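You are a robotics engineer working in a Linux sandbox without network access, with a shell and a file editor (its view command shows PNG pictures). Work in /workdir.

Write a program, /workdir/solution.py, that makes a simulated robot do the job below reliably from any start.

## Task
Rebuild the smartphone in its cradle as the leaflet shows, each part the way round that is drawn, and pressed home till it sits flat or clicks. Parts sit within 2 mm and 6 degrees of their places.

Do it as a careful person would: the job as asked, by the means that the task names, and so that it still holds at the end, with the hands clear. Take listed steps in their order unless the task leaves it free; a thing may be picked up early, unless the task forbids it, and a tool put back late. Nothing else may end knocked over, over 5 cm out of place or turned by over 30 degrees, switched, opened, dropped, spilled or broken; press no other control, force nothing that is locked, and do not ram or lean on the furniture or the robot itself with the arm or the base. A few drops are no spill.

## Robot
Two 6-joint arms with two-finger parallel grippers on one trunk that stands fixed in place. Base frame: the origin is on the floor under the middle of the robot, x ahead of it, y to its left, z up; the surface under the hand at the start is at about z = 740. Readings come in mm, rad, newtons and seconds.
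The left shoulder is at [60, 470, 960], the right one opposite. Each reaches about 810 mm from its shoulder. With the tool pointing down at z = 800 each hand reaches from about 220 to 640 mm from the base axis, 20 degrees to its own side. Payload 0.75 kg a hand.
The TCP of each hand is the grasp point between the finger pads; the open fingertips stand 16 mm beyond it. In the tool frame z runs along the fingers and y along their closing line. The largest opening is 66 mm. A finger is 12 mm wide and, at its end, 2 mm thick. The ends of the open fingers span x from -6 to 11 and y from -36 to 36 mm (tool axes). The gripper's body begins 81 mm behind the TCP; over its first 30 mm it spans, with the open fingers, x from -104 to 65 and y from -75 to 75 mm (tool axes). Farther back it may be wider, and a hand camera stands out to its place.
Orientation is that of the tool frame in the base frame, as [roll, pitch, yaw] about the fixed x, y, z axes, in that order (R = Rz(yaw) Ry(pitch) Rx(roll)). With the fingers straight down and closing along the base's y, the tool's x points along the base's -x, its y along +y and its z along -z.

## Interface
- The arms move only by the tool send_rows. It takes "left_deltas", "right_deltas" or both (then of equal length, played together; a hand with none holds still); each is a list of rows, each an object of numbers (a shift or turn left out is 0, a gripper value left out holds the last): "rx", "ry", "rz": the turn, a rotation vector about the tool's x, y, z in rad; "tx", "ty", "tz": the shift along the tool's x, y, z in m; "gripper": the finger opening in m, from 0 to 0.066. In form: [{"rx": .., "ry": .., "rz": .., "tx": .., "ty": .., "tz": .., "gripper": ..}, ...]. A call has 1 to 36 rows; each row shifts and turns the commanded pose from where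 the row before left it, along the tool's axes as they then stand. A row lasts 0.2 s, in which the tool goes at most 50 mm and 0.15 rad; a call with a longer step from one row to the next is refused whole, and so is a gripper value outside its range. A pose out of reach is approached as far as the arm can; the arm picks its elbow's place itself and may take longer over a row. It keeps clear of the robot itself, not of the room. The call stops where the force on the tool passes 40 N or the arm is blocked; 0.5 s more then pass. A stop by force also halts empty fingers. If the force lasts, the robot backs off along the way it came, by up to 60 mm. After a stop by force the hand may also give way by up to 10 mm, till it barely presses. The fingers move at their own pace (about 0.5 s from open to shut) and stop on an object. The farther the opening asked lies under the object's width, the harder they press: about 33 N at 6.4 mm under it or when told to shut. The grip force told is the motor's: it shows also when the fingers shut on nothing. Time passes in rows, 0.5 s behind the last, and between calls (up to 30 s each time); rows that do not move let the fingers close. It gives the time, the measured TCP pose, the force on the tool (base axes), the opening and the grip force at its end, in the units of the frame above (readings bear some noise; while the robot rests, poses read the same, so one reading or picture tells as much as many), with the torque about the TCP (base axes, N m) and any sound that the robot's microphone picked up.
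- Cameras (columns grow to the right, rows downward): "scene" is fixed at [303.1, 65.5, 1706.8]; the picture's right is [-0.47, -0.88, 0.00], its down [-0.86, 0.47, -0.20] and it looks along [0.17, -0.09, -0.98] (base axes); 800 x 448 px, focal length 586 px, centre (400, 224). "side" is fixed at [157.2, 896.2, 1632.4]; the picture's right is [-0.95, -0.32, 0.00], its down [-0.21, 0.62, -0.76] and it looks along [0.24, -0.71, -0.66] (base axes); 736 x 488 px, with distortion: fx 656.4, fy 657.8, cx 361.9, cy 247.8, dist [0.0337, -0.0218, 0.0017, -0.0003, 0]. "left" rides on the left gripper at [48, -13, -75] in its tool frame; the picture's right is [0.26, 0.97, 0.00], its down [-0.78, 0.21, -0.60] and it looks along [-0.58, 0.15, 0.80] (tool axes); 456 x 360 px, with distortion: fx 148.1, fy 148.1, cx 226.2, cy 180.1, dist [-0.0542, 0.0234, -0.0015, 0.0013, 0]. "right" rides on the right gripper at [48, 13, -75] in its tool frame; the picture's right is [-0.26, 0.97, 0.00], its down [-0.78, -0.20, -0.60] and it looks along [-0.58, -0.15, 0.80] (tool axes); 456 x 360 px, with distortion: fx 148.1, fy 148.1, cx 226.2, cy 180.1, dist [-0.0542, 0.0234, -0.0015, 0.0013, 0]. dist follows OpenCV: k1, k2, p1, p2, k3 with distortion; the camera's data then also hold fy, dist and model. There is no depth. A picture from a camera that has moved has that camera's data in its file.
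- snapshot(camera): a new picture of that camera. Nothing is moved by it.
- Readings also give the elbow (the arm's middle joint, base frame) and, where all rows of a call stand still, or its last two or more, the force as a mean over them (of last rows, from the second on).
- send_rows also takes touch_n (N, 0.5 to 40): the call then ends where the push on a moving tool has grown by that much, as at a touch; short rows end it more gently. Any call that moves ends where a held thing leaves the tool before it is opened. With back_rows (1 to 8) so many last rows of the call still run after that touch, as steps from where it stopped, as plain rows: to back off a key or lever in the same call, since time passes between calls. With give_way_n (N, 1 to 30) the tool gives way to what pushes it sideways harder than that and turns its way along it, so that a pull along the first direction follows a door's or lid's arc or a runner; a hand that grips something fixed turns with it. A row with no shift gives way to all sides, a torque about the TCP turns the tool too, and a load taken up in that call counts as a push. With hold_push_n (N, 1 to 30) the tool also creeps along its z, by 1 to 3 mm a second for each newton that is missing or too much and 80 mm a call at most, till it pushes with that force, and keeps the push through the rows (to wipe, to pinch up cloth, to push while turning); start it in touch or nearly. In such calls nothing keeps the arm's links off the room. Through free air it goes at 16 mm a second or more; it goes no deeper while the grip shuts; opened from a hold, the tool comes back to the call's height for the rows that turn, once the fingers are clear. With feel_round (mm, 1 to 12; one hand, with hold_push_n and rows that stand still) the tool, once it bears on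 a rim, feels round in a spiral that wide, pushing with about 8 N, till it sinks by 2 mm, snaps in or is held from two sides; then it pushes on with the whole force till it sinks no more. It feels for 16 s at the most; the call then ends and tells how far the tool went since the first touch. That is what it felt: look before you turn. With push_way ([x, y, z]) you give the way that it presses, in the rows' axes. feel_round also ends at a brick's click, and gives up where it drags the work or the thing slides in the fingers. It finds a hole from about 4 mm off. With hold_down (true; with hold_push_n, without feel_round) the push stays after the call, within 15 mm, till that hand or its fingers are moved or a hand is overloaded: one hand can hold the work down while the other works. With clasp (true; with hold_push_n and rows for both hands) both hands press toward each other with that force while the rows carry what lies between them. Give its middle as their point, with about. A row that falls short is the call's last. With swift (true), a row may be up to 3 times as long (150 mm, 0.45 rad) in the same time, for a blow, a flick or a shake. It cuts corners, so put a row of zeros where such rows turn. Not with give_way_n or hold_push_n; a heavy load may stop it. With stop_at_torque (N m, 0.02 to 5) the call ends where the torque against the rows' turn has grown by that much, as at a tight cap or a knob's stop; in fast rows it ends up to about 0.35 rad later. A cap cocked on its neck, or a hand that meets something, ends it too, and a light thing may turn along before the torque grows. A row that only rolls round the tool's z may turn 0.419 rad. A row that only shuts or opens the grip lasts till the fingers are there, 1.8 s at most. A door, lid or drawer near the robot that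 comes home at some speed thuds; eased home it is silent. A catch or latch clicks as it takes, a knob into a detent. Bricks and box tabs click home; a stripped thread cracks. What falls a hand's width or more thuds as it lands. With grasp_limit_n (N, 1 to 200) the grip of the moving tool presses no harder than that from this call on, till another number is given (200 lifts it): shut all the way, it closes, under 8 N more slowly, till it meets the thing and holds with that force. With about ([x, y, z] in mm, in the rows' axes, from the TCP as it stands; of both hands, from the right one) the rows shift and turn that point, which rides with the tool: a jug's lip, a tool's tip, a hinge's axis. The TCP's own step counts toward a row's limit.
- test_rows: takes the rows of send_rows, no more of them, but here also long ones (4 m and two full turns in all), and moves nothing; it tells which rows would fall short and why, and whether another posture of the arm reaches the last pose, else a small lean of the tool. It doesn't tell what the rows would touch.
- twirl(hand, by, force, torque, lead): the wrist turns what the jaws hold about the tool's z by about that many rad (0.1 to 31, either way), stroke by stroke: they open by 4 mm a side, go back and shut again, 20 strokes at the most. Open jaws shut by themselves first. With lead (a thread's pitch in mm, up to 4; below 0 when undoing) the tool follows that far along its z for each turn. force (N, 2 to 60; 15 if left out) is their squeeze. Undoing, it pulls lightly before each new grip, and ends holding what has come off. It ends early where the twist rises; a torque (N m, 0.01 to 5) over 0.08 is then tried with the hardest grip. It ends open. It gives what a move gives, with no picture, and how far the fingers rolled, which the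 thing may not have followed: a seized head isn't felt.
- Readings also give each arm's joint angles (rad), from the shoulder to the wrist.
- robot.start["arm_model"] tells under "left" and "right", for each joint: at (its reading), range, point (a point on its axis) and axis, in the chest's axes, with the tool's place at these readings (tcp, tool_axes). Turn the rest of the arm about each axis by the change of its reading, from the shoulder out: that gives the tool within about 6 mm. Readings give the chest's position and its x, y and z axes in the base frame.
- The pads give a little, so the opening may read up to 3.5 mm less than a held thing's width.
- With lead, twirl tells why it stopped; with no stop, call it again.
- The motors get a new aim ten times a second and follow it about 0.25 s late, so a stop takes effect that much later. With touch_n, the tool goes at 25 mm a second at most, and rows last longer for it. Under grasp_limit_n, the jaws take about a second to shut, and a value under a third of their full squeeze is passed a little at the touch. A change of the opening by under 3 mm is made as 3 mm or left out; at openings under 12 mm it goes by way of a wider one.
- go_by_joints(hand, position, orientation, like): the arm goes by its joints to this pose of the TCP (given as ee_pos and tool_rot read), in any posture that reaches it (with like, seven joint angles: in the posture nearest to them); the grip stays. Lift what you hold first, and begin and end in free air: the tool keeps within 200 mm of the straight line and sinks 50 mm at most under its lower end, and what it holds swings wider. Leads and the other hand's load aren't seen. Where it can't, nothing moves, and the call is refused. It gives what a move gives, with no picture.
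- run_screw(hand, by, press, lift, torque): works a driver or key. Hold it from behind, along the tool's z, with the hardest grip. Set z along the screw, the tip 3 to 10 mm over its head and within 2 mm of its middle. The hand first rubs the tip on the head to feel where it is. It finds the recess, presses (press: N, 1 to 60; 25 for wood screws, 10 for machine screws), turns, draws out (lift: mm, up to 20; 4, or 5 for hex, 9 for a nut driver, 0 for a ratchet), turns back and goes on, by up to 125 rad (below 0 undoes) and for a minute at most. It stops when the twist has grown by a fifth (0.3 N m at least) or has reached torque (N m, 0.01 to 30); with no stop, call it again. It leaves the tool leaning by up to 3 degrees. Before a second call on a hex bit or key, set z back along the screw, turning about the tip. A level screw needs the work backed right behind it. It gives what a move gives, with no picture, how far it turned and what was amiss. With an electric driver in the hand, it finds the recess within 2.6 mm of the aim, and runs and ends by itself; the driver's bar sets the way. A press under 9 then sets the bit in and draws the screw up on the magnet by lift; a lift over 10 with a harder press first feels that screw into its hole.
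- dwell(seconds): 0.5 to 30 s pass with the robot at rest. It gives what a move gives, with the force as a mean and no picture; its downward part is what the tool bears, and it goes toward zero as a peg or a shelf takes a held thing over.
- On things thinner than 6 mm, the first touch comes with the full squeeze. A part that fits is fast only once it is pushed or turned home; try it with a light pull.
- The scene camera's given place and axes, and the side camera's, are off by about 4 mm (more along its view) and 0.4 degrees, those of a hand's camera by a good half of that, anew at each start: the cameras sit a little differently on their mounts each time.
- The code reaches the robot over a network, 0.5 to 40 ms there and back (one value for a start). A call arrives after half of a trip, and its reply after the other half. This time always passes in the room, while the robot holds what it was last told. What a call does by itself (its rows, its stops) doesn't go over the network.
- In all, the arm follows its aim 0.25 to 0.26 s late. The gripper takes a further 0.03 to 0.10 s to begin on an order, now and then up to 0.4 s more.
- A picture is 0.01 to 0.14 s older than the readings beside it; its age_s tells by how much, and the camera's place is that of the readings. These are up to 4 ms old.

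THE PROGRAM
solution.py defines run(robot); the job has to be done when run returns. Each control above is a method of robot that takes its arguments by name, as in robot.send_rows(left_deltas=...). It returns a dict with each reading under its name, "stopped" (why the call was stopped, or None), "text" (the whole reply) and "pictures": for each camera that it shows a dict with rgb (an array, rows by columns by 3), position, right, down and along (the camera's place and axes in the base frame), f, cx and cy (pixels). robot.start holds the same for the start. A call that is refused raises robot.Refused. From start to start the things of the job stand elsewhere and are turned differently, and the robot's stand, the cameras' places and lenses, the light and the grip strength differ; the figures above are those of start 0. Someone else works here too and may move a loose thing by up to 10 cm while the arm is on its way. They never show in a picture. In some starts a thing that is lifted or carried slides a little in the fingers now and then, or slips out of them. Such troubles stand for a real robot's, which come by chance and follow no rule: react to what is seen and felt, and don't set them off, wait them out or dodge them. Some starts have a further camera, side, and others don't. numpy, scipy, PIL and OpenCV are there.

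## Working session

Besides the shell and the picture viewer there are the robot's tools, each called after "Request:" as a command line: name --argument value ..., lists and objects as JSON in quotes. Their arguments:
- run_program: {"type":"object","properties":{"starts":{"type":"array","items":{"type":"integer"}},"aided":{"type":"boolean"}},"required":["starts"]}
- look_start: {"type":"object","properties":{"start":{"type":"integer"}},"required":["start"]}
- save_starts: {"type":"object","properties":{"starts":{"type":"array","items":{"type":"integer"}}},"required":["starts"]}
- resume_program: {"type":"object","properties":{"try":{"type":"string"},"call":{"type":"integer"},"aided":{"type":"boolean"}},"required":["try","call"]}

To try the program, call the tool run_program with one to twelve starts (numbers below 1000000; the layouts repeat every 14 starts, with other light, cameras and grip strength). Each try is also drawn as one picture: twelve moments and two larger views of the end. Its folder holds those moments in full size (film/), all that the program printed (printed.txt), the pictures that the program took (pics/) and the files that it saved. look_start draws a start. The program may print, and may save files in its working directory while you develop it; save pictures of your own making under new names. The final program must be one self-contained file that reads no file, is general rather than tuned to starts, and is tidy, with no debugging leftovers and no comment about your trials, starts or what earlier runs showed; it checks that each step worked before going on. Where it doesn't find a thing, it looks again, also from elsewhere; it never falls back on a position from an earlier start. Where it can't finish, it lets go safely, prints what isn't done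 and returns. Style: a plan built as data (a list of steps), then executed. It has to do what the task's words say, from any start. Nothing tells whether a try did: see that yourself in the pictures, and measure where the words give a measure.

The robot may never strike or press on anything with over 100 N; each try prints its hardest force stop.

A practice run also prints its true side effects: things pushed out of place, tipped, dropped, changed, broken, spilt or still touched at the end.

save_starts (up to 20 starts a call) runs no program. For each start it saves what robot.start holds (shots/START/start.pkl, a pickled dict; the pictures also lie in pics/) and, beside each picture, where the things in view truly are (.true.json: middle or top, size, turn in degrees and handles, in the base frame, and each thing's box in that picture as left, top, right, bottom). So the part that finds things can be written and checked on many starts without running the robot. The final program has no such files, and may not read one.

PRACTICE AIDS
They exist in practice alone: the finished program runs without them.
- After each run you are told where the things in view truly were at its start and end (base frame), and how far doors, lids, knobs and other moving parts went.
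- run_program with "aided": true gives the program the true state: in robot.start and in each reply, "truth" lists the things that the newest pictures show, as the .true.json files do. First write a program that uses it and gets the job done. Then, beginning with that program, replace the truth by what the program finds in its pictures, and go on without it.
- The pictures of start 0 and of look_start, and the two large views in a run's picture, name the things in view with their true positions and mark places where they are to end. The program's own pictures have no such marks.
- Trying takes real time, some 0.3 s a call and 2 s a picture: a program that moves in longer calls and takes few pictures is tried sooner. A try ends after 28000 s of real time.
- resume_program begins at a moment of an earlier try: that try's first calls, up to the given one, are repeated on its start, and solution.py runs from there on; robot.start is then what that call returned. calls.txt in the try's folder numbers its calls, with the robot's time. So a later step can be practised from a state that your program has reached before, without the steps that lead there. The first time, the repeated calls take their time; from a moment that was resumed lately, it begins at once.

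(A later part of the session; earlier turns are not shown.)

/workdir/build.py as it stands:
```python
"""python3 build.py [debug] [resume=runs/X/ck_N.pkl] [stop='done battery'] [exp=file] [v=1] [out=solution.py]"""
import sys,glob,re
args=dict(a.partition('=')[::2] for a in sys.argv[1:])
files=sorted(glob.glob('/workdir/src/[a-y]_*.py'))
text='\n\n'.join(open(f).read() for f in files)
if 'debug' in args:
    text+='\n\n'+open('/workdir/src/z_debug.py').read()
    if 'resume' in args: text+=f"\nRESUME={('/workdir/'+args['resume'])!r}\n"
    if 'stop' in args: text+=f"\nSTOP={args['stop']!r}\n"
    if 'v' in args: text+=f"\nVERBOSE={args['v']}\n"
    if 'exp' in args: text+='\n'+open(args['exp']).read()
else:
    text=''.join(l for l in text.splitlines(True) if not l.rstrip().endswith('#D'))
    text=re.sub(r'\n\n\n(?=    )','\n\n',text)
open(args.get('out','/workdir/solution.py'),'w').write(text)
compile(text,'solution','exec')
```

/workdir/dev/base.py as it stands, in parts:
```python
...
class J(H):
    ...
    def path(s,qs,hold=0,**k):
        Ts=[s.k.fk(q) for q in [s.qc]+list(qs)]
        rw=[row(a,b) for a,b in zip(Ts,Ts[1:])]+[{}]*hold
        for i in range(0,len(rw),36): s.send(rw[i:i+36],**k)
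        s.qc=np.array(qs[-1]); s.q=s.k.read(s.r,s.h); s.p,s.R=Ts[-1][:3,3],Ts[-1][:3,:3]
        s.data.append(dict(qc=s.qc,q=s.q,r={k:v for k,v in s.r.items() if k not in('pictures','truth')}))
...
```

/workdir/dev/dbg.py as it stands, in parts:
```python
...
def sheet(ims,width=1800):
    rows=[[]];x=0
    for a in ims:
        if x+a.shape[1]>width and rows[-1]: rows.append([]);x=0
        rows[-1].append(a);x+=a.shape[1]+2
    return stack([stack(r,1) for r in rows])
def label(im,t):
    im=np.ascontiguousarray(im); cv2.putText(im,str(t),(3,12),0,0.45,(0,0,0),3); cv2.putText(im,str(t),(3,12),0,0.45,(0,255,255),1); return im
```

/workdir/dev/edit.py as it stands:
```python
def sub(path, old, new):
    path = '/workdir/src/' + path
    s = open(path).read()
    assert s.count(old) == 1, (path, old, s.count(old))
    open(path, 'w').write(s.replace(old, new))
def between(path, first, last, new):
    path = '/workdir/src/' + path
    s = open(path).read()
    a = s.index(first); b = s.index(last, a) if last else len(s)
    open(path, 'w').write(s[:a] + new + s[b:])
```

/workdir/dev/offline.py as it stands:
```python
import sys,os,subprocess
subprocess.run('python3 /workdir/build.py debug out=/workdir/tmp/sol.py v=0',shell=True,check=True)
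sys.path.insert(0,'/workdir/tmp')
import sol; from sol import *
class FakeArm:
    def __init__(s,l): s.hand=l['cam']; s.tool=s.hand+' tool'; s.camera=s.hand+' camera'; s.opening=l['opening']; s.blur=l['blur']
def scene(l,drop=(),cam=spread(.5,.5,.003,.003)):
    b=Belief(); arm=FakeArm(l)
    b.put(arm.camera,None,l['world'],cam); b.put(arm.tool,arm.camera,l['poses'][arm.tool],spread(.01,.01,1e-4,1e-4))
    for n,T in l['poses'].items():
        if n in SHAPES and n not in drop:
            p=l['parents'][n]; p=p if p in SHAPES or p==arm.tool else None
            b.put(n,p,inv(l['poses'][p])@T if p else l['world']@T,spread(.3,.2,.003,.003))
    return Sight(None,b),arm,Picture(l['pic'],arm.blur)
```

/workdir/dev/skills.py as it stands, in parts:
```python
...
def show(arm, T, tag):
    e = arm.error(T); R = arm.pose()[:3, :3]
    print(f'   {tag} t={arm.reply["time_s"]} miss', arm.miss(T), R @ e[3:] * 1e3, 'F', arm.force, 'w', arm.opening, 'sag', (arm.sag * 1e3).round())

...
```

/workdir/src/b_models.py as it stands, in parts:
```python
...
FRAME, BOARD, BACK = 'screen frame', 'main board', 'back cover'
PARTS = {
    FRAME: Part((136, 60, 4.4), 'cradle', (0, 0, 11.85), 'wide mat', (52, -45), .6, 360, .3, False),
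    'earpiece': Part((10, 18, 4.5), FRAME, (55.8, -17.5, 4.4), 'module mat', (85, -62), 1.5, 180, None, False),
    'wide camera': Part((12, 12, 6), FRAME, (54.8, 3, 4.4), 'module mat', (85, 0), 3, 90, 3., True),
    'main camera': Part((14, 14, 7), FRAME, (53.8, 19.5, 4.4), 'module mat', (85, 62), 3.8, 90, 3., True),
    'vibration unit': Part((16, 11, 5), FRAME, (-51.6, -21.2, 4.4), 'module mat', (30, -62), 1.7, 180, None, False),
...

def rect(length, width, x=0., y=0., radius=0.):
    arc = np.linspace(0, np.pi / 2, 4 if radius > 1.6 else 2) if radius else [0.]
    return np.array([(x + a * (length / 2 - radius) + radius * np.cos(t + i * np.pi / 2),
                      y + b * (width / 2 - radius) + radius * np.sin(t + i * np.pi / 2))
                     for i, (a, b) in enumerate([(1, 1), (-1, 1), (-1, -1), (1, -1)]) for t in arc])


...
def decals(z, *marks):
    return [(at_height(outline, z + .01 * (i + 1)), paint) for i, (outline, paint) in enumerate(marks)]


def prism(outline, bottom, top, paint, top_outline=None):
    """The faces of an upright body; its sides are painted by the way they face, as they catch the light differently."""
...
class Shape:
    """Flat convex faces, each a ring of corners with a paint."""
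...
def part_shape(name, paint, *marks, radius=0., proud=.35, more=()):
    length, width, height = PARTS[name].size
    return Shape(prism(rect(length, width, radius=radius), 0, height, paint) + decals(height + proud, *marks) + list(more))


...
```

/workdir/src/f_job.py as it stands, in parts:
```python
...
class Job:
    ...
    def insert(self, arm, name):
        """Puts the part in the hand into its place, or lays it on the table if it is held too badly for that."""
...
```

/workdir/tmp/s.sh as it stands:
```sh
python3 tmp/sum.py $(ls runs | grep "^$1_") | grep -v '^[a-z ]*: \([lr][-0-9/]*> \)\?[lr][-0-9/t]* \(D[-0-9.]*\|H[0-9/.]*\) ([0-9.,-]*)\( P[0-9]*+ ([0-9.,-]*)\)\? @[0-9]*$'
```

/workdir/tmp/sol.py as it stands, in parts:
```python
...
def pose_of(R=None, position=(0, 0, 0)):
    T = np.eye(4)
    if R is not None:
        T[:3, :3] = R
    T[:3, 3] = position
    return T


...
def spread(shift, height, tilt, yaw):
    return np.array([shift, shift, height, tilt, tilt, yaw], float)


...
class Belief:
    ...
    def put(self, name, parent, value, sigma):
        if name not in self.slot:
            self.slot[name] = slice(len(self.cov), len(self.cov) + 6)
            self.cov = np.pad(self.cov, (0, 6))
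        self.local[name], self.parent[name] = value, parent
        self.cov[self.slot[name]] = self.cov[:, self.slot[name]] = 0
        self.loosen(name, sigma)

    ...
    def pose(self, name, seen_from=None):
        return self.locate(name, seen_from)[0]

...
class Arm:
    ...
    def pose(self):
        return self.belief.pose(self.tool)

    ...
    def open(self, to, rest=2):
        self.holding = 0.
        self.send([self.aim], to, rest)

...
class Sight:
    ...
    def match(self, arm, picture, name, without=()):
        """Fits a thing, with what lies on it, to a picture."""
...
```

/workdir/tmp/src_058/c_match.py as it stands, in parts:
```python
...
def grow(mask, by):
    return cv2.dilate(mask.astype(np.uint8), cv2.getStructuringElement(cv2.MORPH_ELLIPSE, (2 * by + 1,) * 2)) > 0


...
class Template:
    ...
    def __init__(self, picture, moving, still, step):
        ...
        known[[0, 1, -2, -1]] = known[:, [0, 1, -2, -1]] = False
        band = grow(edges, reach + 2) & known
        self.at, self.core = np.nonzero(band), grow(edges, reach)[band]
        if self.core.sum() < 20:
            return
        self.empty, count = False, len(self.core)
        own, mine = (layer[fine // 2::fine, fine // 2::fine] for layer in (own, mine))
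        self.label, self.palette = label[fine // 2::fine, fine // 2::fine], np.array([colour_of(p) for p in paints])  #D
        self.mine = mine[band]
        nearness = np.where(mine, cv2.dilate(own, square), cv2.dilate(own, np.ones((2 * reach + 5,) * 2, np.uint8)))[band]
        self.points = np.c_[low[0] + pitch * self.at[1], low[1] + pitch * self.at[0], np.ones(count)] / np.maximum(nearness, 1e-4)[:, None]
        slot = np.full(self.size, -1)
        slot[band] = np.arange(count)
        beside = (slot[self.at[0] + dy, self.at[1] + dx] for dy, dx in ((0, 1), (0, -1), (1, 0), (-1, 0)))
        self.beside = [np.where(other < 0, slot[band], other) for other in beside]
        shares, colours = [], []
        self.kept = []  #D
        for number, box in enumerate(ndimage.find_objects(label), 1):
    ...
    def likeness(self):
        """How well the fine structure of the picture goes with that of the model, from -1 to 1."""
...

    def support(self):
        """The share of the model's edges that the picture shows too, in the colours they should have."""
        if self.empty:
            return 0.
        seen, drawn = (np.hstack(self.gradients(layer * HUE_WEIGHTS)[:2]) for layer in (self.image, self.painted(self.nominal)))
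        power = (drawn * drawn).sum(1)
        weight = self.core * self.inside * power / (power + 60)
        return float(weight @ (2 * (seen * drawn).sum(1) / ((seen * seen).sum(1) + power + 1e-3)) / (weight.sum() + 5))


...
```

```bash
cd /workdir && sh tmp/s.sh 061 | cut -c1-420 && python3 tmp/dr3.py 061 | tail -30; grep 'done vibration\|placed vibration' runs/061_start63/trace.txt
```

```text
== 061_start60
screen fr: l0/36t4 BACKMOVED l0/36t4 H2/0.0 (0.3,0.3) @44
wide came: r0/36t16 H2/3.4 (0.4,1.4) P17- (0.2,1.2) P17+ (0.4,0.4) @142
main boar: l0/36t10 D-1.8 D0.6 (0.3,0.5) @370
battery: l0/36t0 BACKMOVED l0/36t0 D-0.2 (0.3,0.3) @517
back cove: l0/20t12 l0/20t12 l1/22t8 H8/0.0 (1.4,6.0)[y0 t6] r-4/36t0 H4/2.4 (2.4,0.4) r0/36t0 H4/2.8 (1.5,0.5) P17+ (2.1,-0.7) @767
 FINISHED END calls 768 pictures 185 cpu 173
== 061_start61
 FINISHED END calls 669 pictures 169 cpu 152
== 061_start62
back cove: l0/28t0 l0/28t0 H5/0.0 (0.4,0.3) P22+ (0.5,-0.1) @716
 FINISHED END calls 717 pictures 181 cpu 163
== 061_start63
charging : r90/36t0 H1/0.0 (0.4,1.6) P17- (0.7,1.5) P12+ (0.3,0.4) @341
 FINISHED END calls 735 pictures 191 cpu 154
== 061_start64
 FINISHED END calls 650 pictures 170 cpu 153
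== 061_start65
main boar: l0/28t0 D-0.8 (1.1,1.5)[y1 t2] N (0.5,-0.2) @398
speaker c: r0/28> l0/28t0 <stopped  (): the held thing left t> DROP@588 found l-1/30t0 H3/0.0 (0.4,1.3) P17+ (0.2,-0.2) @635
 FINISHED END calls 745 pictures 184 cpu 164
== 061_start66
wide came: r0/28> l0/36t0 found l-90/36t8 H1/0.0 (0.4,1.3) P17- (0.5,1.4) P12+ (0.2,0.2) @175
charging : r90/36t0 H3/0.0 (0.4,1.6) P17- (0.7,1.6) P12+ (0.3,0.8) @372
 FINISHED END calls 743 pictures 182 cpu 162
== 061_start67
 FINISHED END calls 769 pictures 175 cpu 149
== 061_start68
wide came: r0/28> l0/36t0 found l0/36t0 H3/1.3 (0.4,1.1) P12+ (0.3,0.3) @159
 FINISHED END calls 771 pictures 177 cpu 156
== 061_start69
wide came: r0/28> l0/36t0 found l0/36t0 H1/0.5 (0.5,1.3) P12+ (0.3,0.4) @158
card read: r0/28> <stopped  (): the held thing left t> DROP@386 found l0/36t0 SHIFT l0/36t0 SHIFT l0/36t0 SHIFT l-90/36t6 SHIFT l-90/36t4 SHIFT l0/36t0 SHIFT l0/36t0 SHIFT l-90/36t6 SHIFT l-90/36t4 SHIFT l0/36t0 SHIFT l0/36t0 SHIFT l-90/36t6 SHIFT l-90/36t4 SHIFT l0/36t0 SHIFT l0/36t0 SHIFT l-90/36t6 SHIFT l-90/36t4 SHIFT l0/36t0 SHIFT l0/36t0 SHIFT l-90/36t6 SHIFT l-90/36t4 SHIFT l0/36t0 SHIFT l0/36t0 SHIFT END call
earpiece 10 bad 0 first bad 0/10 ok: z [-1.6 -1.4 -1.3] [0.4 0.4 0.4] pic z -1.2 xy0 [0.5 1. ] [0.5 0.4]
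vibration unit 10 bad 0 first bad 0/10 ok: z [-2.5 -2.5 -2.5] [0.2 0.4 0.4] pic z -2.2 xy0 [-0.3  0.5] [0.5 0.3]
loudspeaker 10 bad 0 first bad 0/10 ok: z [-1.3 -1.3 -1.1] [0.5 0.2 0.3] pic z -1.1 xy0 [0.9 0.6] [0.7 0.5]
main board 10 bad 1 first bad 1/10 ok: z [-1.3 -1.4 -1.3] [0.9 0.9 0.9] pic z -0.9 xy0 [0.2 1. ] [0.6 0.4]
     061_start60 l0/36 0 [-0.4  1.8 -1.4] [-1.8 -0.2 -1. ] [-2.3  0.1 -1.1] [-0.5  0.3 -0.7]
battery 9 bad 0 first bad 0/9 ok: z [-0.8 -0.9 -0.8] [0.5 0.3 0.2] pic z -0.6 xy0 [0.5 1.2] [1.  0.8]
CK 246 placed vibration unit t=406 truth [488.0, 23.0, 765.0] yaw -91.0 tilt 0 [762.0, 767.0]
CK 246 done vibration unit t=406 truth [488.0, 23.0, 765.0] yaw -91.0 tilt 0 [762.0, 767.0]
CK 347 done vibration unit t=590 truth [488.0, 24.0, 765.0] yaw -90.0 tilt 0 [762.0, 767.0]
CK 558 done vibration unit t=947 truth [488.0, 24.0, 765.0] yaw -90.0 tilt 0 [762.0, 767.0]
```

```bash
cd /workdir && awk '/LEG card reader/{p=1} p{print}' runs/061_start69/trace.txt | grep -v '   run t\|picture\|cradle\|screen frame\|rough' | cut -c1-180 | head -70
```

```text
LEG card reader right cost 9.5 heading 0 lean 28 to [400.   0.   0.]
   see r module mat      like 0.90 sup 0.66 shift [-0.36 -0.37 -0.77] [ 6. -5. -0.] chi 3.0 blur 0.75
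   see r card reader     like 0.97 sup 0.78 shift [ 0.43  0.22 -0.04] [-0.  0.  2.] chi 1.0 blur 0.73
   OFFSET card reader [-119.33 -236.52  -10.98    0.13    1.69  -39.74]
   see r module mat      like 0.90 sup 0.68 shift [ 0.2  -0.25  0.27] [ 4.  1. -3.] chi 2.2 blur 0.63
   see r card reader     like 0.91 sup 0.80 shift [0.06 0.16 0.02] [-0.  0.  1.] chi 1.1 blur 0.68
   OFFSET card reader [-119.3  -236.4   -10.97    0.12    1.73  -38.95]
   at [0.08 0.62 0.47] opening 35
   shut [ 0.23 -0.69  0.42] width 15.8 of 17
CK 385 held card reader t=654 truth [452.0, -204.0, 786.0] yaw -93.0 tilt 9 [783.0, 789.0]
NEWS 656.5 ['stopped in row 9 (right hand): the held thing left the tool; the commanded pose is now the measured one']
CK 386 dropped card reader t=656 truth [372.0, -33.0, 741.0] yaw 56.0 tilt 180 [740.0, 743.0]
   candidate card reader [374.25 -37.61 740.01] -45.0 0.61 0.39
   candidate card reader [376.93 -38.5  740.01] 60.0 0.56 0.34
   candidate card reader [306.37  70.47 740.01] 0.0 0.65 0.31
   candidate card reader [306.37  79.4  740.01] 0.0 0.69 0.38
   candidate card reader [306.37  56.18 740.01] 0.0 0.71 0.38
   candidate card reader [375.15 -45.64 740.01] 0.0 0.34 0.27
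   see r main board      like 0.95 sup 0.87 shift [-0.05  0.21  0.04] [ 2.  0. -2.] chi 1.6 blur 0.74
   candidate card reader [374.75 -38.52 740.01] -45.0 0.00 0.00
   candidate card reader [536.22  43.35 762.36] -75.0 0.53 0.26
   candidate card reader [ 513.75 -117.73  753.14] -90.0 0.82 0.25
   candidate card reader [543.14  38.72 762.37] 15.0 0.57 0.28
   candidate card reader [ 514.85 -110.5   746.15] 0.0 0.22 -0.03
   see r module mat      like 0.94 sup 0.76 shift [ 0.34 -0.09 -2.48] [-0.  3.  1.] chi 4.7 blur 0.72
   candidate card reader [374.18 -37.71 740.01] -30.0 0.96 0.63
   see r card reader     like 0.96 sup 0.63 shift [-0.15  0.83 -1.76] [-12. -13. -69.] chi 0.9 blur 0.73
   see r card reader     like 0.96 sup 0.63 shift [-0.1   0.16 -0.6 ] [ 4. -5. -1.] chi 0.3 blur 0.67
FOUND card reader [374.45 -36.81 737.68  -0.73  -0.88 -33.8 ]
LEG card reader left cost 7.8 heading 0 lean 36 tilt [0. 0.]
   see l module mat      like 0.89 sup 0.75 shift [-0.51 -0.68 -1.88] [ 3.  1. -2.] chi 2.6 blur 0.79
   see l card reader     like 0.94 sup 0.56 shift [ 1.01 -1.28  3.34] [-34. -30.  -4.] chi 2.6 blur 0.79
   OFFSET card reader [-198.95  -65.26  -23.04  -55.39  -34.07 -581.52]
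   see l module mat      like 0.89 sup 0.74 shift [-0.22 -0.07 -0.18] [ 0. -0. -0.] chi 0.9 blur 0.73
   see l card reader     like 0.94 sup 0.52 shift [-0.06  0.01 -0.34] [4. 4. 1.] chi 0.7 blur 0.74
   OFFSET card reader [-198.95  -65.23  -23.34  -50.66  -31.82 -580.86]
   at [ 0.21 -0.23  0.34] opening 35
   shut [0.79 0.78 0.13] width 16.0 of 17
CK 404 held card reader t=692 truth [369.0, -32.0, 766.0] yaw 56.0 tilt 179 [764.0, 768.0]
   see l main board      like 0.94 sup 0.81 shift [-0.15 -0.01 -0.03] [-0. -0. -1.] chi 1.2 blur 0.75
   see l card reader     like 0.80 sup 0.31 shift [0.08 0.62 0.09] [ -5. -11.   2.] chi 0.8 blur 0.72
   see l card reader     like 0.77 sup 0.32 shift [0.03 1.27 0.42] [ -2. -22.  29.] chi 0.5 blur 0.72
   OFFSET card reader [-2.02 -1.48 15.98  2.89 31.86  1.58]
SHIFTED card reader
   see l card reader     like 0.87 sup 0.43 shift [ 0.08  0.55 -0.18] [-26. -12.   3.] chi 0.8 blur 0.76
   OFFSET card reader [-171.53  -26.54   -5.36  -21.27  -27.7    22.46]
   room 10
LEG card reader left cost 4.0 heading 0 lean 36 tilt [0. 0.]
   see l card reader     like 0.95 sup 0.60 shift [-0.3  -0.33 -0.07] [ 0. -0.  4.] chi 0.3 blur 0.80
   OFFSET card reader [-174.52  -27.39  -24.28   -0.83    1.08   12.4 ]
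   see l card reader     like 0.94 sup 0.52 shift [ 0.33 -0.03 -0.01] [ 0.  0. -2.] chi 1.9 blur 0.82
   OFFSET card reader [-174.33  -27.38  -24.28   -0.82    1.15   10.12]
   at [-0.06 -0.5  -0.09] opening 35
   shut [-0.66 -0.42 -0.41] width 16.0 of 17
CK 422 held card reader t=722 truth [396.0, 7.0, 767.0] yaw 90.0 tilt 180 [765.0, 768.0]
   see l main board      like 0.93 sup 0.80 shift [-0.05  0.01 -0.05] [0. 0. 0.] chi 0.6 blur 0.79
   see l card reader     like 0.83 sup 0.34 shift [0.62 0.97 0.15] [-10.  -6.   3.] chi 1.3 blur 0.71
   see l card reader     like 0.80 sup 0.32 shift [0.61 1.47 0.83] [-19. -30.  28.] chi 0.8 blur 0.71
   OFFSET card reader [-1.74 -0.37 17.8  -4.79 14.    0.08]
SHIFTED card reader
   see l card reader     like 0.88 sup 0.43 shift [0.76 0.47 0.  ] [-14. -12.  -1.] chi 0.8 blur 0.76
   OFFSET card reader [-172.17  -26.08   -6.42   -2.13  -26.93    9.83]
   room 10
LEG card reader left cost 4.5 heading 0 lean 36 tilt [0. 0.]
   see l card reader     like 0.94 sup 0.59 shift [ 0.03  0.12 -0.05] [ 0. -0. -9.] chi 0.2 blur 0.80
   OFFSET card reader [-172.17  -27.35  -24.26   -0.87    1.23   -5.54]
   see l card reader     like 0.93 sup 0.52 shift [ 0.13 -0.05 -0.04] [0. 0. 7.] chi 0.8 blur 0.83
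   OFFSET card reader [-172.08  -27.39  -24.28   -0.88    1.29    0.89]
   at [-0.36  0.73  0.03] opening 35
   shut [-0.43  1.25  0.21] width 16.0 of 17
```

```bash
cd /workdir && for f in runs/0[3-6]*/trace.txt; do awk -v f=${f:5:11} '/^LEG/{leg=$0} /^   shut/{sh=$0} /^CK.* held/{h=$0; n=0} /   run t/{n++} /left the tool/{row=$6; t=$2} /^CK.* dropped/{sub(/^LEG /,"",leg); sub(/cost [0-9.]* /,"",leg); split(h,a,"t="); split($0,b,"t="); print f, leg, "| held", a[2], "| runs", n, "row", row, "| drop", b[2]}' $f; done | sed 's/truth //g; s/heading //; s/lean //; s/\.0//g' | cut -c1-230; echo; cat runs/05[68]*/trace.txt runs/061*/trace.txt | grep -c '^CK.* held'
```

```text
030_start31 speaker cover left 0 28 tilt [0. 0.] | held 1218 [488, 44, 793] yaw -92 tilt 1 [792, 794] | runs 24 row 4 | drop 1294 [484, 45, 772] yaw -92 tilt 2 [771, 773]
030_start31 speaker cover left 0 28 tilt [0. 0.] | held 1315 [483, 45, 796] yaw -91 tilt 13 [793, 799] | runs 2 row 3 | drop 1321 [486, 40, 772] yaw -89 tilt 2 [771, 773]
035_start16 battery left 0 28 to [400. -20.   0.] | held 1269 [400, 161, 784] yaw -78 tilt 0 [781, 787] | runs 0 row 7 | drop 1272 [406, 31, 751] yaw -87 tilt 13 [742, 760]
035_start23 screen frame left 0 28 tilt [0. 0.] | held  | runs 8 row 4 | drop 41 [531, 226, 756] yaw -88 tilt 0 [753, 760]
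036_start16 screen frame right 0 28 tilt [0. 0.] | held 72 [376, -29, 769] yaw -91 tilt 1 [765, 772] | runs 0 row 8 | drop 75 [540, -76, 764] yaw -92 tilt 5 [758, 770]
036_start16 battery right 0 28 tilt [0. 0.] | held 716 [400, 163, 783] yaw -78 tilt 0 [780, 785] | runs 10 row 4 | drop 747 [397, -12, 743] yaw -93 tilt 0 [740, 745]
043_start20 board cover right 0 28 to [400.   0.   0.] | held 1654 [574, 28, 786] yaw -83 tilt 2 [784, 788] | runs 62 row 4 | drop 1854 [429, -129, 754] yaw -100 tilt 0 [753, 754]
048_start28 screen frame left 0 28 tilt [0. 0.] | held 55 [553, 211, 782] yaw -93 tilt 0 [778, 786] | runs 0 row 5 | drop 57 [563, 177, 753] yaw -92 tilt 14 [743, 764]
049_start42 screen frame left 0 28 tilt [0. 0.] | held 55 [555, 211, 784] yaw -92 tilt 0 [780, 788] | runs 4 row 4 | drop 66 [540, 43, 763] yaw -90 tilt 4 [758, 768]
049_start42 screen frame left 0 28 tilt [0. 0.] | held 55 [555, 211, 784] yaw -92 tilt 0 [780, 788] | runs 13 row 5 | drop 91 [541, 40, 763] yaw -88 tilt 4 [758, 769]
049_start42 screen frame left 0 28 tilt [0. 0.] | held 112 [539, 40, 787] yaw -88 tilt 4 [781, 793] | runs 3 row 6 | drop 120 [540, 45, 761] yaw -90 tilt 0 [758, 765]
049_start42 main board left 0 36 tilt [0. 0.] | held 626 [417, 217, 784] yaw -92 tilt 1 [781, 786] | runs 0 row 7 | drop 629 [462, 175, 748] yaw -91 tilt 0 [746, 750]
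056_start50 screen frame left 0 28 to [380.   0.   0.] | held 47 [553, 155, 781] yaw -75 tilt 1 [778, 785] | runs 0 row 7 | drop 49 [473, 67, 747] yaw -78 tilt 7 [740, 755]
056_start50 battery right 0 28 tilt [0. 0.] | held 724 [394, -10, 766] yaw -91 tilt 1 [763, 769] | runs 0 row 9 | drop 726 [530, -57, 766] yaw -91 tilt 2 [762, 770]
058_start55 main board left 0 36 tilt [0. 0.] | held 676 [417, 263, 786] yaw -99 tilt 2 [783, 788] | runs 0 row 11 | drop 679 [578, 99, 753] yaw -82 tilt 26 [740, 766]
058_start55 board cover left 0 36 tilt [0. 0.] | held 1548 [395, 7, 766] yaw -90 tilt 0 [765, 767] | runs 0 row 7 | drop 1551 [519, 25, 768] yaw -90 tilt 0 [767, 769]
058_start57 board cover left 0 36 tilt [0. 0.] | held 1142 [395, 5, 764] yaw -91 tilt 0 [763, 765] | runs 0 row 8 | drop 1144 [529, 28, 768] yaw -87 tilt 0 [767, 769]
061_start65 speaker cover left 0 28 tilt [0. 0.] | held 1001 [358, 36, 765] yaw -90 tilt 0 [764, 766] | runs 0 row 7 | drop 1004 [433, 65, 741] yaw -87 tilt 0 [740, 742]
061_start69 card reader right 0 28 to [400.   0.   0.] | held 654 [452, -204, 786] yaw -93 tilt 9 [783, 789] | runs 0 row 9 | drop 656 [372, -33, 741] yaw 56 tilt 180 [740, 743]

576
```

```bash
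cd /workdir && cat tmp/raw.py; grep -n "picture" runs/061_start69/trace.txt | awk -F'[ =]+' '$5>640 && $5<700' | head -20
```

```text
import sys,pickle; sys.path.insert(0,'/workdir/dev')
import cv2,numpy as np,dbg
# raw.py RUN scale i j k ...  (pictures turned so that +x is up when the hand heads ahead)
L=pickle.load(open(f'/workdir/runs/{sys.argv[1]}/log.pkl','rb')); k=float(sys.argv[2])
ims=[dbg.label(cv2.resize(np.ascontiguousarray(L[int(i)]['pic']['rgb'][:240,80:380,::-1]),None,fx=k,fy=k,interpolation=cv2.INTER_CUBIC),f"{i} {L[int(i)]['cam'][0]} {L[int(i)]['tag']}") for i in sys.argv[3:]]
cv2.imwrite('/workdir/tmp/v.png',dbg.sheet(ims,1850))
769:  picture 93 t=641.5
783:  picture 94 t=659.5
800:  picture 95 t=663.9
818:  picture 96 t=669.2
834:  picture 97 t=679.1
840:  picture 98 t=683.3
850:  picture 99 t=695.1
859:  picture 100 t=699.6
```

```bash
cd /workdir && cat > tmp/crop.py <<'EOF'
import sys; sys.path.insert(0,'/workdir/dev')
from offline import *
import dbg
# crop.py RUN name half scale i j k
L=pickle.load(open(f'/workdir/runs/{sys.argv[1]}/log.pkl','rb')); n=sys.argv[2]; h=int(sys.argv[3]); k=float(sys.argv[4]); ims=[]
for i in map(int,sys.argv[5:]):
    l=L[i]; p=l['poses'][n][:3,3]; u,v=(p[:2]/p[2]*l['pic']['f']+(l['pic']['cx'],l['pic']['cy'])).astype(int)
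    im=cv2.copyMakeBorder(np.ascontiguousarray(l['pic']['rgb'][...,::-1]),h,h,h,h,cv2.BORDER_CONSTANT)[v:v+2*h,u:u+2*h]
    ims.append(dbg.label(cv2.resize(im,None,fx=k,fy=k,interpolation=cv2.INTER_CUBIC),f"{i} {l['cam'][0]} {l['tag']}"))
cv2.imwrite('/workdir/tmp/v.png',dbg.sheet(ims,1300))
EOF
python3 tmp/crop.py 061_start69 'card reader' 26 6 92 93 97 98 99 100 101 102
```

```text
(no output)
```

View /workdir/tmp/v.png

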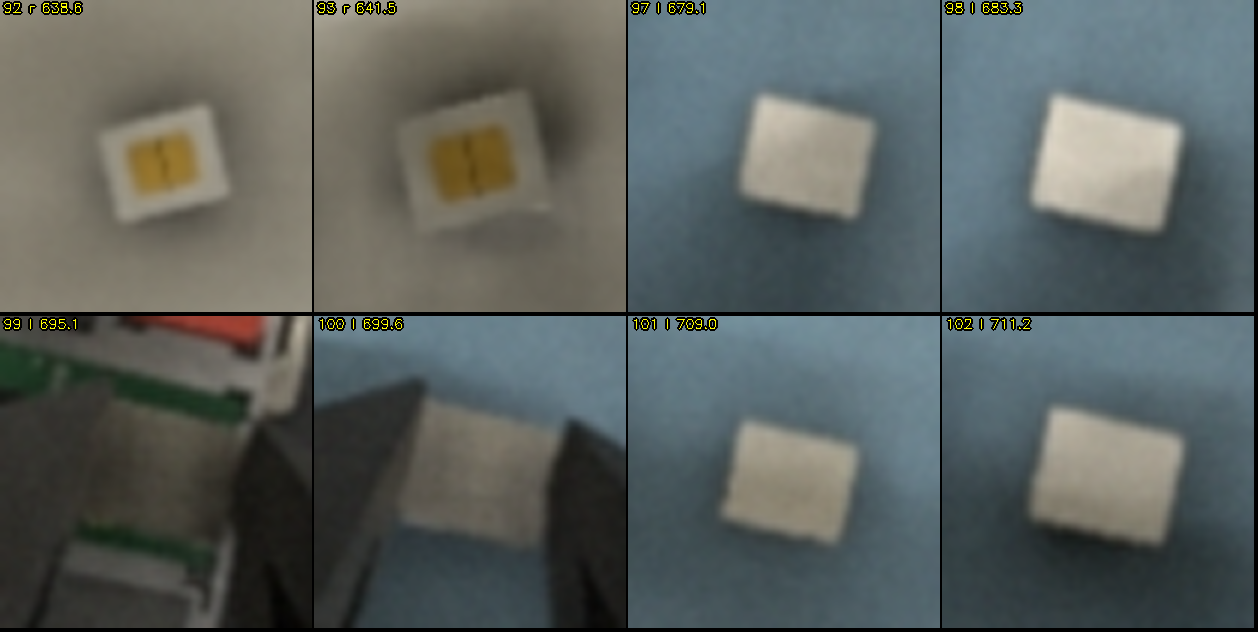

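```bash
cd /workdir && cp -r src tmp/src_061 && sed -n 1,94p src/c_match.py
```

```text
# ------------------------------------------------------------------------------------------------ matching

RGB_TO_YCC = np.array([[.299, .587, .114], [-.169, -.331, .5], [.5, -.419, -.081]], np.float32) * 1.7
HUE_WEIGHTS = np.float32([1, 2, 2])


def colour_of(paint):
    name, _, side = paint.partition('|')
    return RGB_TO_YCC @ np.array(PAINTS.get(name, (0, 0, 0)), np.float32) * (.72 if side else 1)


def smooth(image, sigma):
    return cv2.GaussianBlur(image, (0, 0), sigma)


def grow(mask, by):
    return cv2.dilate(mask.astype(np.uint8), cv2.getStructuringElement(cv2.MORPH_ELLIPSE, (2 * by + 1,) * 2)) > 0


def raster(bodies, x0, y0, pitch, width, height):
    """Draws (shape, pose in the camera) pairs on a grid of the plane z = 1.

    Returns each pixel's face number, its inverse depth, and the paint and body number of each face."""
    xs = (x0 + pitch * np.arange(width)).astype(np.float32)
    ys = (y0 + pitch * np.arange(height)).astype(np.float32)
    near, face = np.zeros((height, width), np.float32), np.zeros((height, width), np.int16)
    drawn = [(UNKNOWN, -1)]
    for body, (shape, T) in enumerate(bodies):
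        corners, normals, first = apply(T, shape.corners), shape.normals @ T[:3, :3].T, shape.first[:-1]
        offsets = np.sum(normals * corners[first], 1)
        cells = (corners[:, :2] / np.maximum(corners[:, 2:], 1e-3) - (x0, y0)) / pitch
        low = np.clip(np.ceil(np.minimum.reduceat(cells, first)), 0, (width, height)).astype(int)
        high = np.clip(np.floor(np.maximum.reduceat(cells, first)) + 1, 0, (width, height)).astype(int)
        behind = np.minimum.reduceat(corners[:, 2], first) < 1
        low[behind], high[behind] = 0, (width, height)
        edges = np.cross(corners[shape.next], corners)
        edges[np.abs(edges[:, 0]) < 1e-9, 0] = 1e-9
        slope, start, is_left = -edges[:, 1:2] / edges[:, :1], -edges[:, 2:] / edges[:, :1], edges[:, :1] > 0
        planes = (normals / np.minimum(offsets, -1e-3)[:, None]).astype(np.float32)
        facing = (offsets < -1e-3) & (high > low).all(1) & (np.maximum.reduceat(corners[:, 2], first) > 1)
        for f in np.flatnonzero(facing):
            ring = slice(shape.first[f], shape.first[f + 1])
            box = slice(low[f, 1], high[f, 1]), slice(low[f, 0], high[f, 0])
            x, y = xs[box[1]], ys[box[0]]
            cut = slope[ring] * y + start[ring]
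            left = np.where(is_left[ring], cut, -1e9).max(0).astype(np.float32)[:, None]
            right = np.where(is_left[ring], 1e9, cut).min(0).astype(np.float32)[:, None]
            nearness = (planes[f, 1] * y + planes[f, 2])[:, None] + planes[f, 0] * x
            front = (x >= left) & (x <= right) & (nearness > near[box])
            np.copyto(near[box], nearness, where=front)
            np.copyto(face[box], len(drawn), where=front)
            drawn.append((shape.paints[f], body))
    return face, near, drawn


def from_above(bodies, x, y, half, pitch):
    """The paints, and each pixel's paint number and height, in a square around (x, y); columns run along x, rows along y."""
    size, distance, level = 2 * int(half / pitch) + 1, 15000., apply(bodies[0][1], bodies[0][0].corners[0])[2]
    view, corner = inv(pose_of(np.diag([1., -1, -1]), (x, y, level + distance))), -(size // 2) * pitch / distance
    face, near, drawn = raster([(shape, view @ T) for shape, T in bodies], corner, corner, pitch / distance, size, size)
    paints, numbers = np.unique([paint.partition('|')[0] for paint, _ in drawn], return_inverse=True)
    return paints, numbers[face[::-1]], level + distance - 1 / np.maximum(near[::-1], .5 / distance)


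class Picture:
    def __init__(self, taken, blur=.7):
        self.image = taken['rgb'].astype(np.float32) @ RGB_TO_YCC.T
        self.focal = np.array([taken['f'], taken.get('fy', taken['f'])])
        self.centre = np.array([taken['cx'], taken['cy']])
        self.size = np.array(self.image.shape[1::-1])
        self.distortion = taken.get('dist', (0, 0, 0, 0, 0))
        U, _, V = np.linalg.svd(np.array([taken['right'], taken['down'], taken['along']], float).T)
        self.pose = pose_of(U @ V, taken['position'])
        self.blur, self.levels = blur, {}

    def sample(self, points, step):
        """The colours at which points in the camera's axes show, smoothed for a step in pixels, and which are in view."""
        if step not in self.levels:
            self.levels[step] = smooth(self.image, .8 * np.sqrt(step * step - 1)) if step > 1 else self.image
        x, y = (points[:, :2] / np.maximum(points[:, 2:], 1)).T
        k1, k2, p1, p2, _ = self.distortion
        r2 = np.minimum(x * x + y * y, 6)
        gain = 1 + r2 * (k1 + k2 * r2)
        u = self.focal[0] * (x * gain + 2 * p1 * x * y + p2 * (r2 + 2 * x * x)) + self.centre[0]
        v = self.focal[1] * (y * gain + p1 * (r2 + 2 * y * y) + 2 * p2 * x * y) + self.centre[1]
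        inside = (u > 1) & (u < self.size[0] - 2) & (v > 1) & (v < self.size[1] - 2)
        u, v = (np.resize(a.astype(np.float32), (len(points) // 256 + 1, 256)) for a in (u, v))
        colours = cv2.remap(self.levels[step], u, v, cv2.INTER_CUBIC, borderMode=cv2.BORDER_REPLICATE)
        return colours.reshape(-1, 3)[:len(points)], inside


class Template:
    """The models as the camera should see them, kept for a band of pixels along the edges of the moving ones."""
```

```bash
cd /workdir && cat > tmp/ed.py <<'EOF'
import sys; sys.path.insert(0,'/workdir/dev')
from edit import *
f='b_models.py'
sub(f,'''    return Shape(prism(rect(length, width, radius=radius), 0, height, paint) + decals(height + proud, *marks) + list(more))
''','''    outline = rect(length, width, radius=radius)
    return Shape(prism(outline, 0, height, paint) + decals(0, (outline[::-1], paint)) + decals(height + proud, *marks) + list(more))
''')
sub(f,'''def rect(length''','''def flip_of(name):
    """The pose of a part that lies face down, from that in which it would lie face up."""
    return pose_of(np.diag([1, -1, -1]), (0, 0, PARTS[name].size[2]))


def rect(length''')
f='c_match.py'
sub(f,"        self.mine = mine[band]\n","        self.inner = ~grow(~mine, reach + 1)[band]\n")
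sub(f,'''    def support(self):
        """The share of the model's edges that the picture shows too, in the colours they should have."""
''','''    def support(self, marks=False):
        """The share of the model's edges that the picture shows too, in the colours they should have.

        With marks, only the edges inside the outline count, and against the model if they hardly show."""
''')
sub(f,'''        weight = self.core * self.inside * power / (power + 60)
        return float(weight @ (2 * (seen * drawn).sum(1) / ((seen * seen).sum(1) + power + 1e-3)) / (weight.sum() + 5))
''','''        weight = self.core * self.inside * (self.inner if marks else 1) * power / (power + 60)
        return float(weight @ (2 * (seen * drawn).sum(1) / ((seen * seen).sum(1) + power + 1e-3) - .25 * marks) / (weight.sum() + 5))

    def rating(self):
        return self.likeness() + self.support() + self.support(marks=True)
''')
EOF
python3 tmp/ed.py; grep -n "\.mine" src/*.py dev/*.py; cat > tmp/flip1.py <<'EOF'
import sys; sys.path.insert(0,'/workdir/dev')
from offline import *
import glob,collections
by=collections.defaultdict(list)
for f in sorted(sum((glob.glob(f'runs/{p}*/log.pkl') for p in sys.argv[1:]),[])):
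    L=pickle.load(open(f,'rb'))
    for i,(l,m) in enumerate(zip(L,L[1:])):
        for n,p in l['parents'].items():
            if n in PARTS and n not in (FRAME,BACK) and not (p or '').endswith('tool') and (m['parents'][n] or '').endswith('tool'):
                s,arm,pic=scene(l); b=s.belief; pose=b.local[n]; r=[]
                for lie in (np.eye(4),flip_of(n)):
                    b.put(n,b.parent[n],pose@lie,spread(1,.5,.02,.03))
                    t=s.match(arm,pic,n)[0]; r+=[t.rating(),t.support(True)]
                by[n,'down' if '061_start69' in f and n=='card reader' and p is None else 'stand' if p else 'table'].append(r)
for k in sorted(by):
    a=np.array(by[k]); d=a[:,0]-a[:,2]
    print(*k,len(a),'up',a[:,:2].mean(0),'min',a[:,:2].min(0),'down',a[:,2:].mean(0),'diff %.2f [%.2f %.2f]'%(d.mean(),d.min(),d.max()))
EOF
python3 tmp/flip1.py 061 058
```

```text
dev/vis.py:187:        self.label, self.mine = label[mid, mid], mine[mid, mid]
dev/vis.py:192:        depth = 1 / np.maximum(np.where(self.mine, cv2.dilate(own[mid, mid], square), nearest)[band], 1e-4)
battery stand 19 up [2.21 0.5 ] min [2.03 0.42] down [1.45 0.  ] diff 0.77 [0.60 1.54]
battery table 10 up [2.3  0.52] min [2.13 0.46] down [1.39 0.  ] diff 0.90 [0.77 1.06]
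board cover stand 19 up [2.28 0.64] min [1.99 0.57] down [1.39 0.  ] diff 0.90 [0.74 1.21]
board cover table 9 up [2.28 0.6 ] min [2.15 0.55] down [1.44 0.  ] diff 0.84 [0.73 0.93]
card reader down 23 up [ 1.23 -0.24] min [ 1.13 -0.28] down [1.82 0.  ] diff -0.59 [-0.64 -0.55]
card reader stand 19 up [2.27 0.61] min [2.11 0.56] down [ 1.45 -0.  ] diff 0.82 [0.75 1.02]
card reader table 14 up [2.38 0.6 ] min [2.3  0.56] down [ 1.72 -0.  ] diff 0.66 [0.60 0.70]
charging socket stand 20 up [2.33 0.61] min [2.21 0.55] down [ 1.1  -0.04] diff 1.23 [1.01 1.33]
charging socket table 1 up [2.47 0.66] min [2.47 0.66] down [ 0.75 -0.01] diff 1.73 [1.73 1.73]
chip shield stand 19 up [2.08 0.5 ] min [1.56 0.34] down [1.56 0.  ] diff 0.52 [0.35 0.65]
chip shield table 11 up [2.3 0.5] min [2.21 0.45] down [1.83 0.  ] diff 0.47 [0.42 0.57]
earpiece stand 20 up [2.47 0.66] min [2.39 0.62] down [ 1.66 -0.01] diff 0.81 [0.74 0.87]
earpiece table 16 up [2.52 0.65] min [2.43 0.61] down [ 1.75 -0.01] diff 0.77 [0.68 0.85]
loudspeaker stand 20 up [2.29 0.57] min [2.08 0.48] down [ 1.52 -0.  ] diff 0.78 [0.66 0.94]
loudspeaker table 3 up [2.44 0.61] min [2.34 0.55] down [ 1.65 -0.  ] diff 0.80 [0.70 0.89]
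main board stand 19 up [2.25 0.54] min [2.02 0.46] down [1.7 0. ] diff 0.55 [0.47 0.62]
main board table 4 up [2.24 0.55] min [2.06 0.5 ] down [1.66 0.  ] diff 0.59 [0.51 0.67]
main camera stand 20 up [2.37 0.66] min [2.3  0.63] down [ 1.22 -0.05] diff 1.15 [1.07 1.23]
main camera table 16 up [2.44 0.63] min [2.34 0.58] down [ 1.45 -0.1 ] diff 0.99 [0.91 1.12]
speaker cover stand 20 up [2.42 0.62] min [1.98 0.59] down [1.71 0.  ] diff 0.71 [0.62 1.39]
speaker cover table 1 up [2.56 0.66] min [2.56 0.66] down [1.87 0.  ] diff 0.68 [0.68 0.68]
vibration unit stand 20 up [2.29 0.65] min [2.16 0.61] down [ 1.26 -0.  ] diff 1.03 [0.94 1.08]
vibration unit table 2 up [2.5  0.67] min [2.49 0.67] down [ 1.66 -0.01] diff 0.84 [0.84 0.84]
wide camera stand 20 up [2.35 0.61] min [2.14 0.55] down [ 1.17 -0.  ] diff 1.18 [1.06 1.40]
wide camera table 15 up [2.25 0.57] min [2.12 0.53] down [ 0.76 -0.01] diff 1.49 [1.36 1.62]
```

```bash
cd /workdir && cat > tmp/ed.py <<'EOF'
import sys; sys.path.insert(0,'/workdir/dev')
from edit import *
f='b_models.py'
between(f,'def flip_of(name):','    return pose_of(np.diag([1, -1, -1]), (0, 0, PARTS[name].size[2]))\n','''def is_large(name):
    return name not in PARTS or max(PARTS[name].size) > 100


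def flipped(name):
    """What takes a part from lying face up to lying face down, and back."""
    return pose_of(np.diag([1, -1, -1]), (0, 0, PARTS[name].size[2]))
''')
EOF
cat dev/edit.py; grep -n "> 100\|< 100" src/*.py
```

```text
def sub(path, old, new):
    path = '/workdir/src/' + path
    s = open(path).read()
    assert s.count(old) == 1, (path, old, s.count(old))
    open(path, 'w').write(s.replace(old, new))
def between(path, first, last, new):
    path = '/workdir/src/' + path
    s = open(path).read()
    a = s.index(first); b = s.index(last, a) if last else len(s)
    open(path, 'w').write(s[:a] + new + s[b:])
src/f_job.py:131:        large = max(PARTS[name].size) > 100
src/f_job.py:145:        large = max(part.size) > 100
src/f_job.py:197:            self.belief.put(name, PARTS[name].host, seat_of(name), spread(1.5, 1, .06, .06 if max(PARTS[name].size) < 100 else .02))
```

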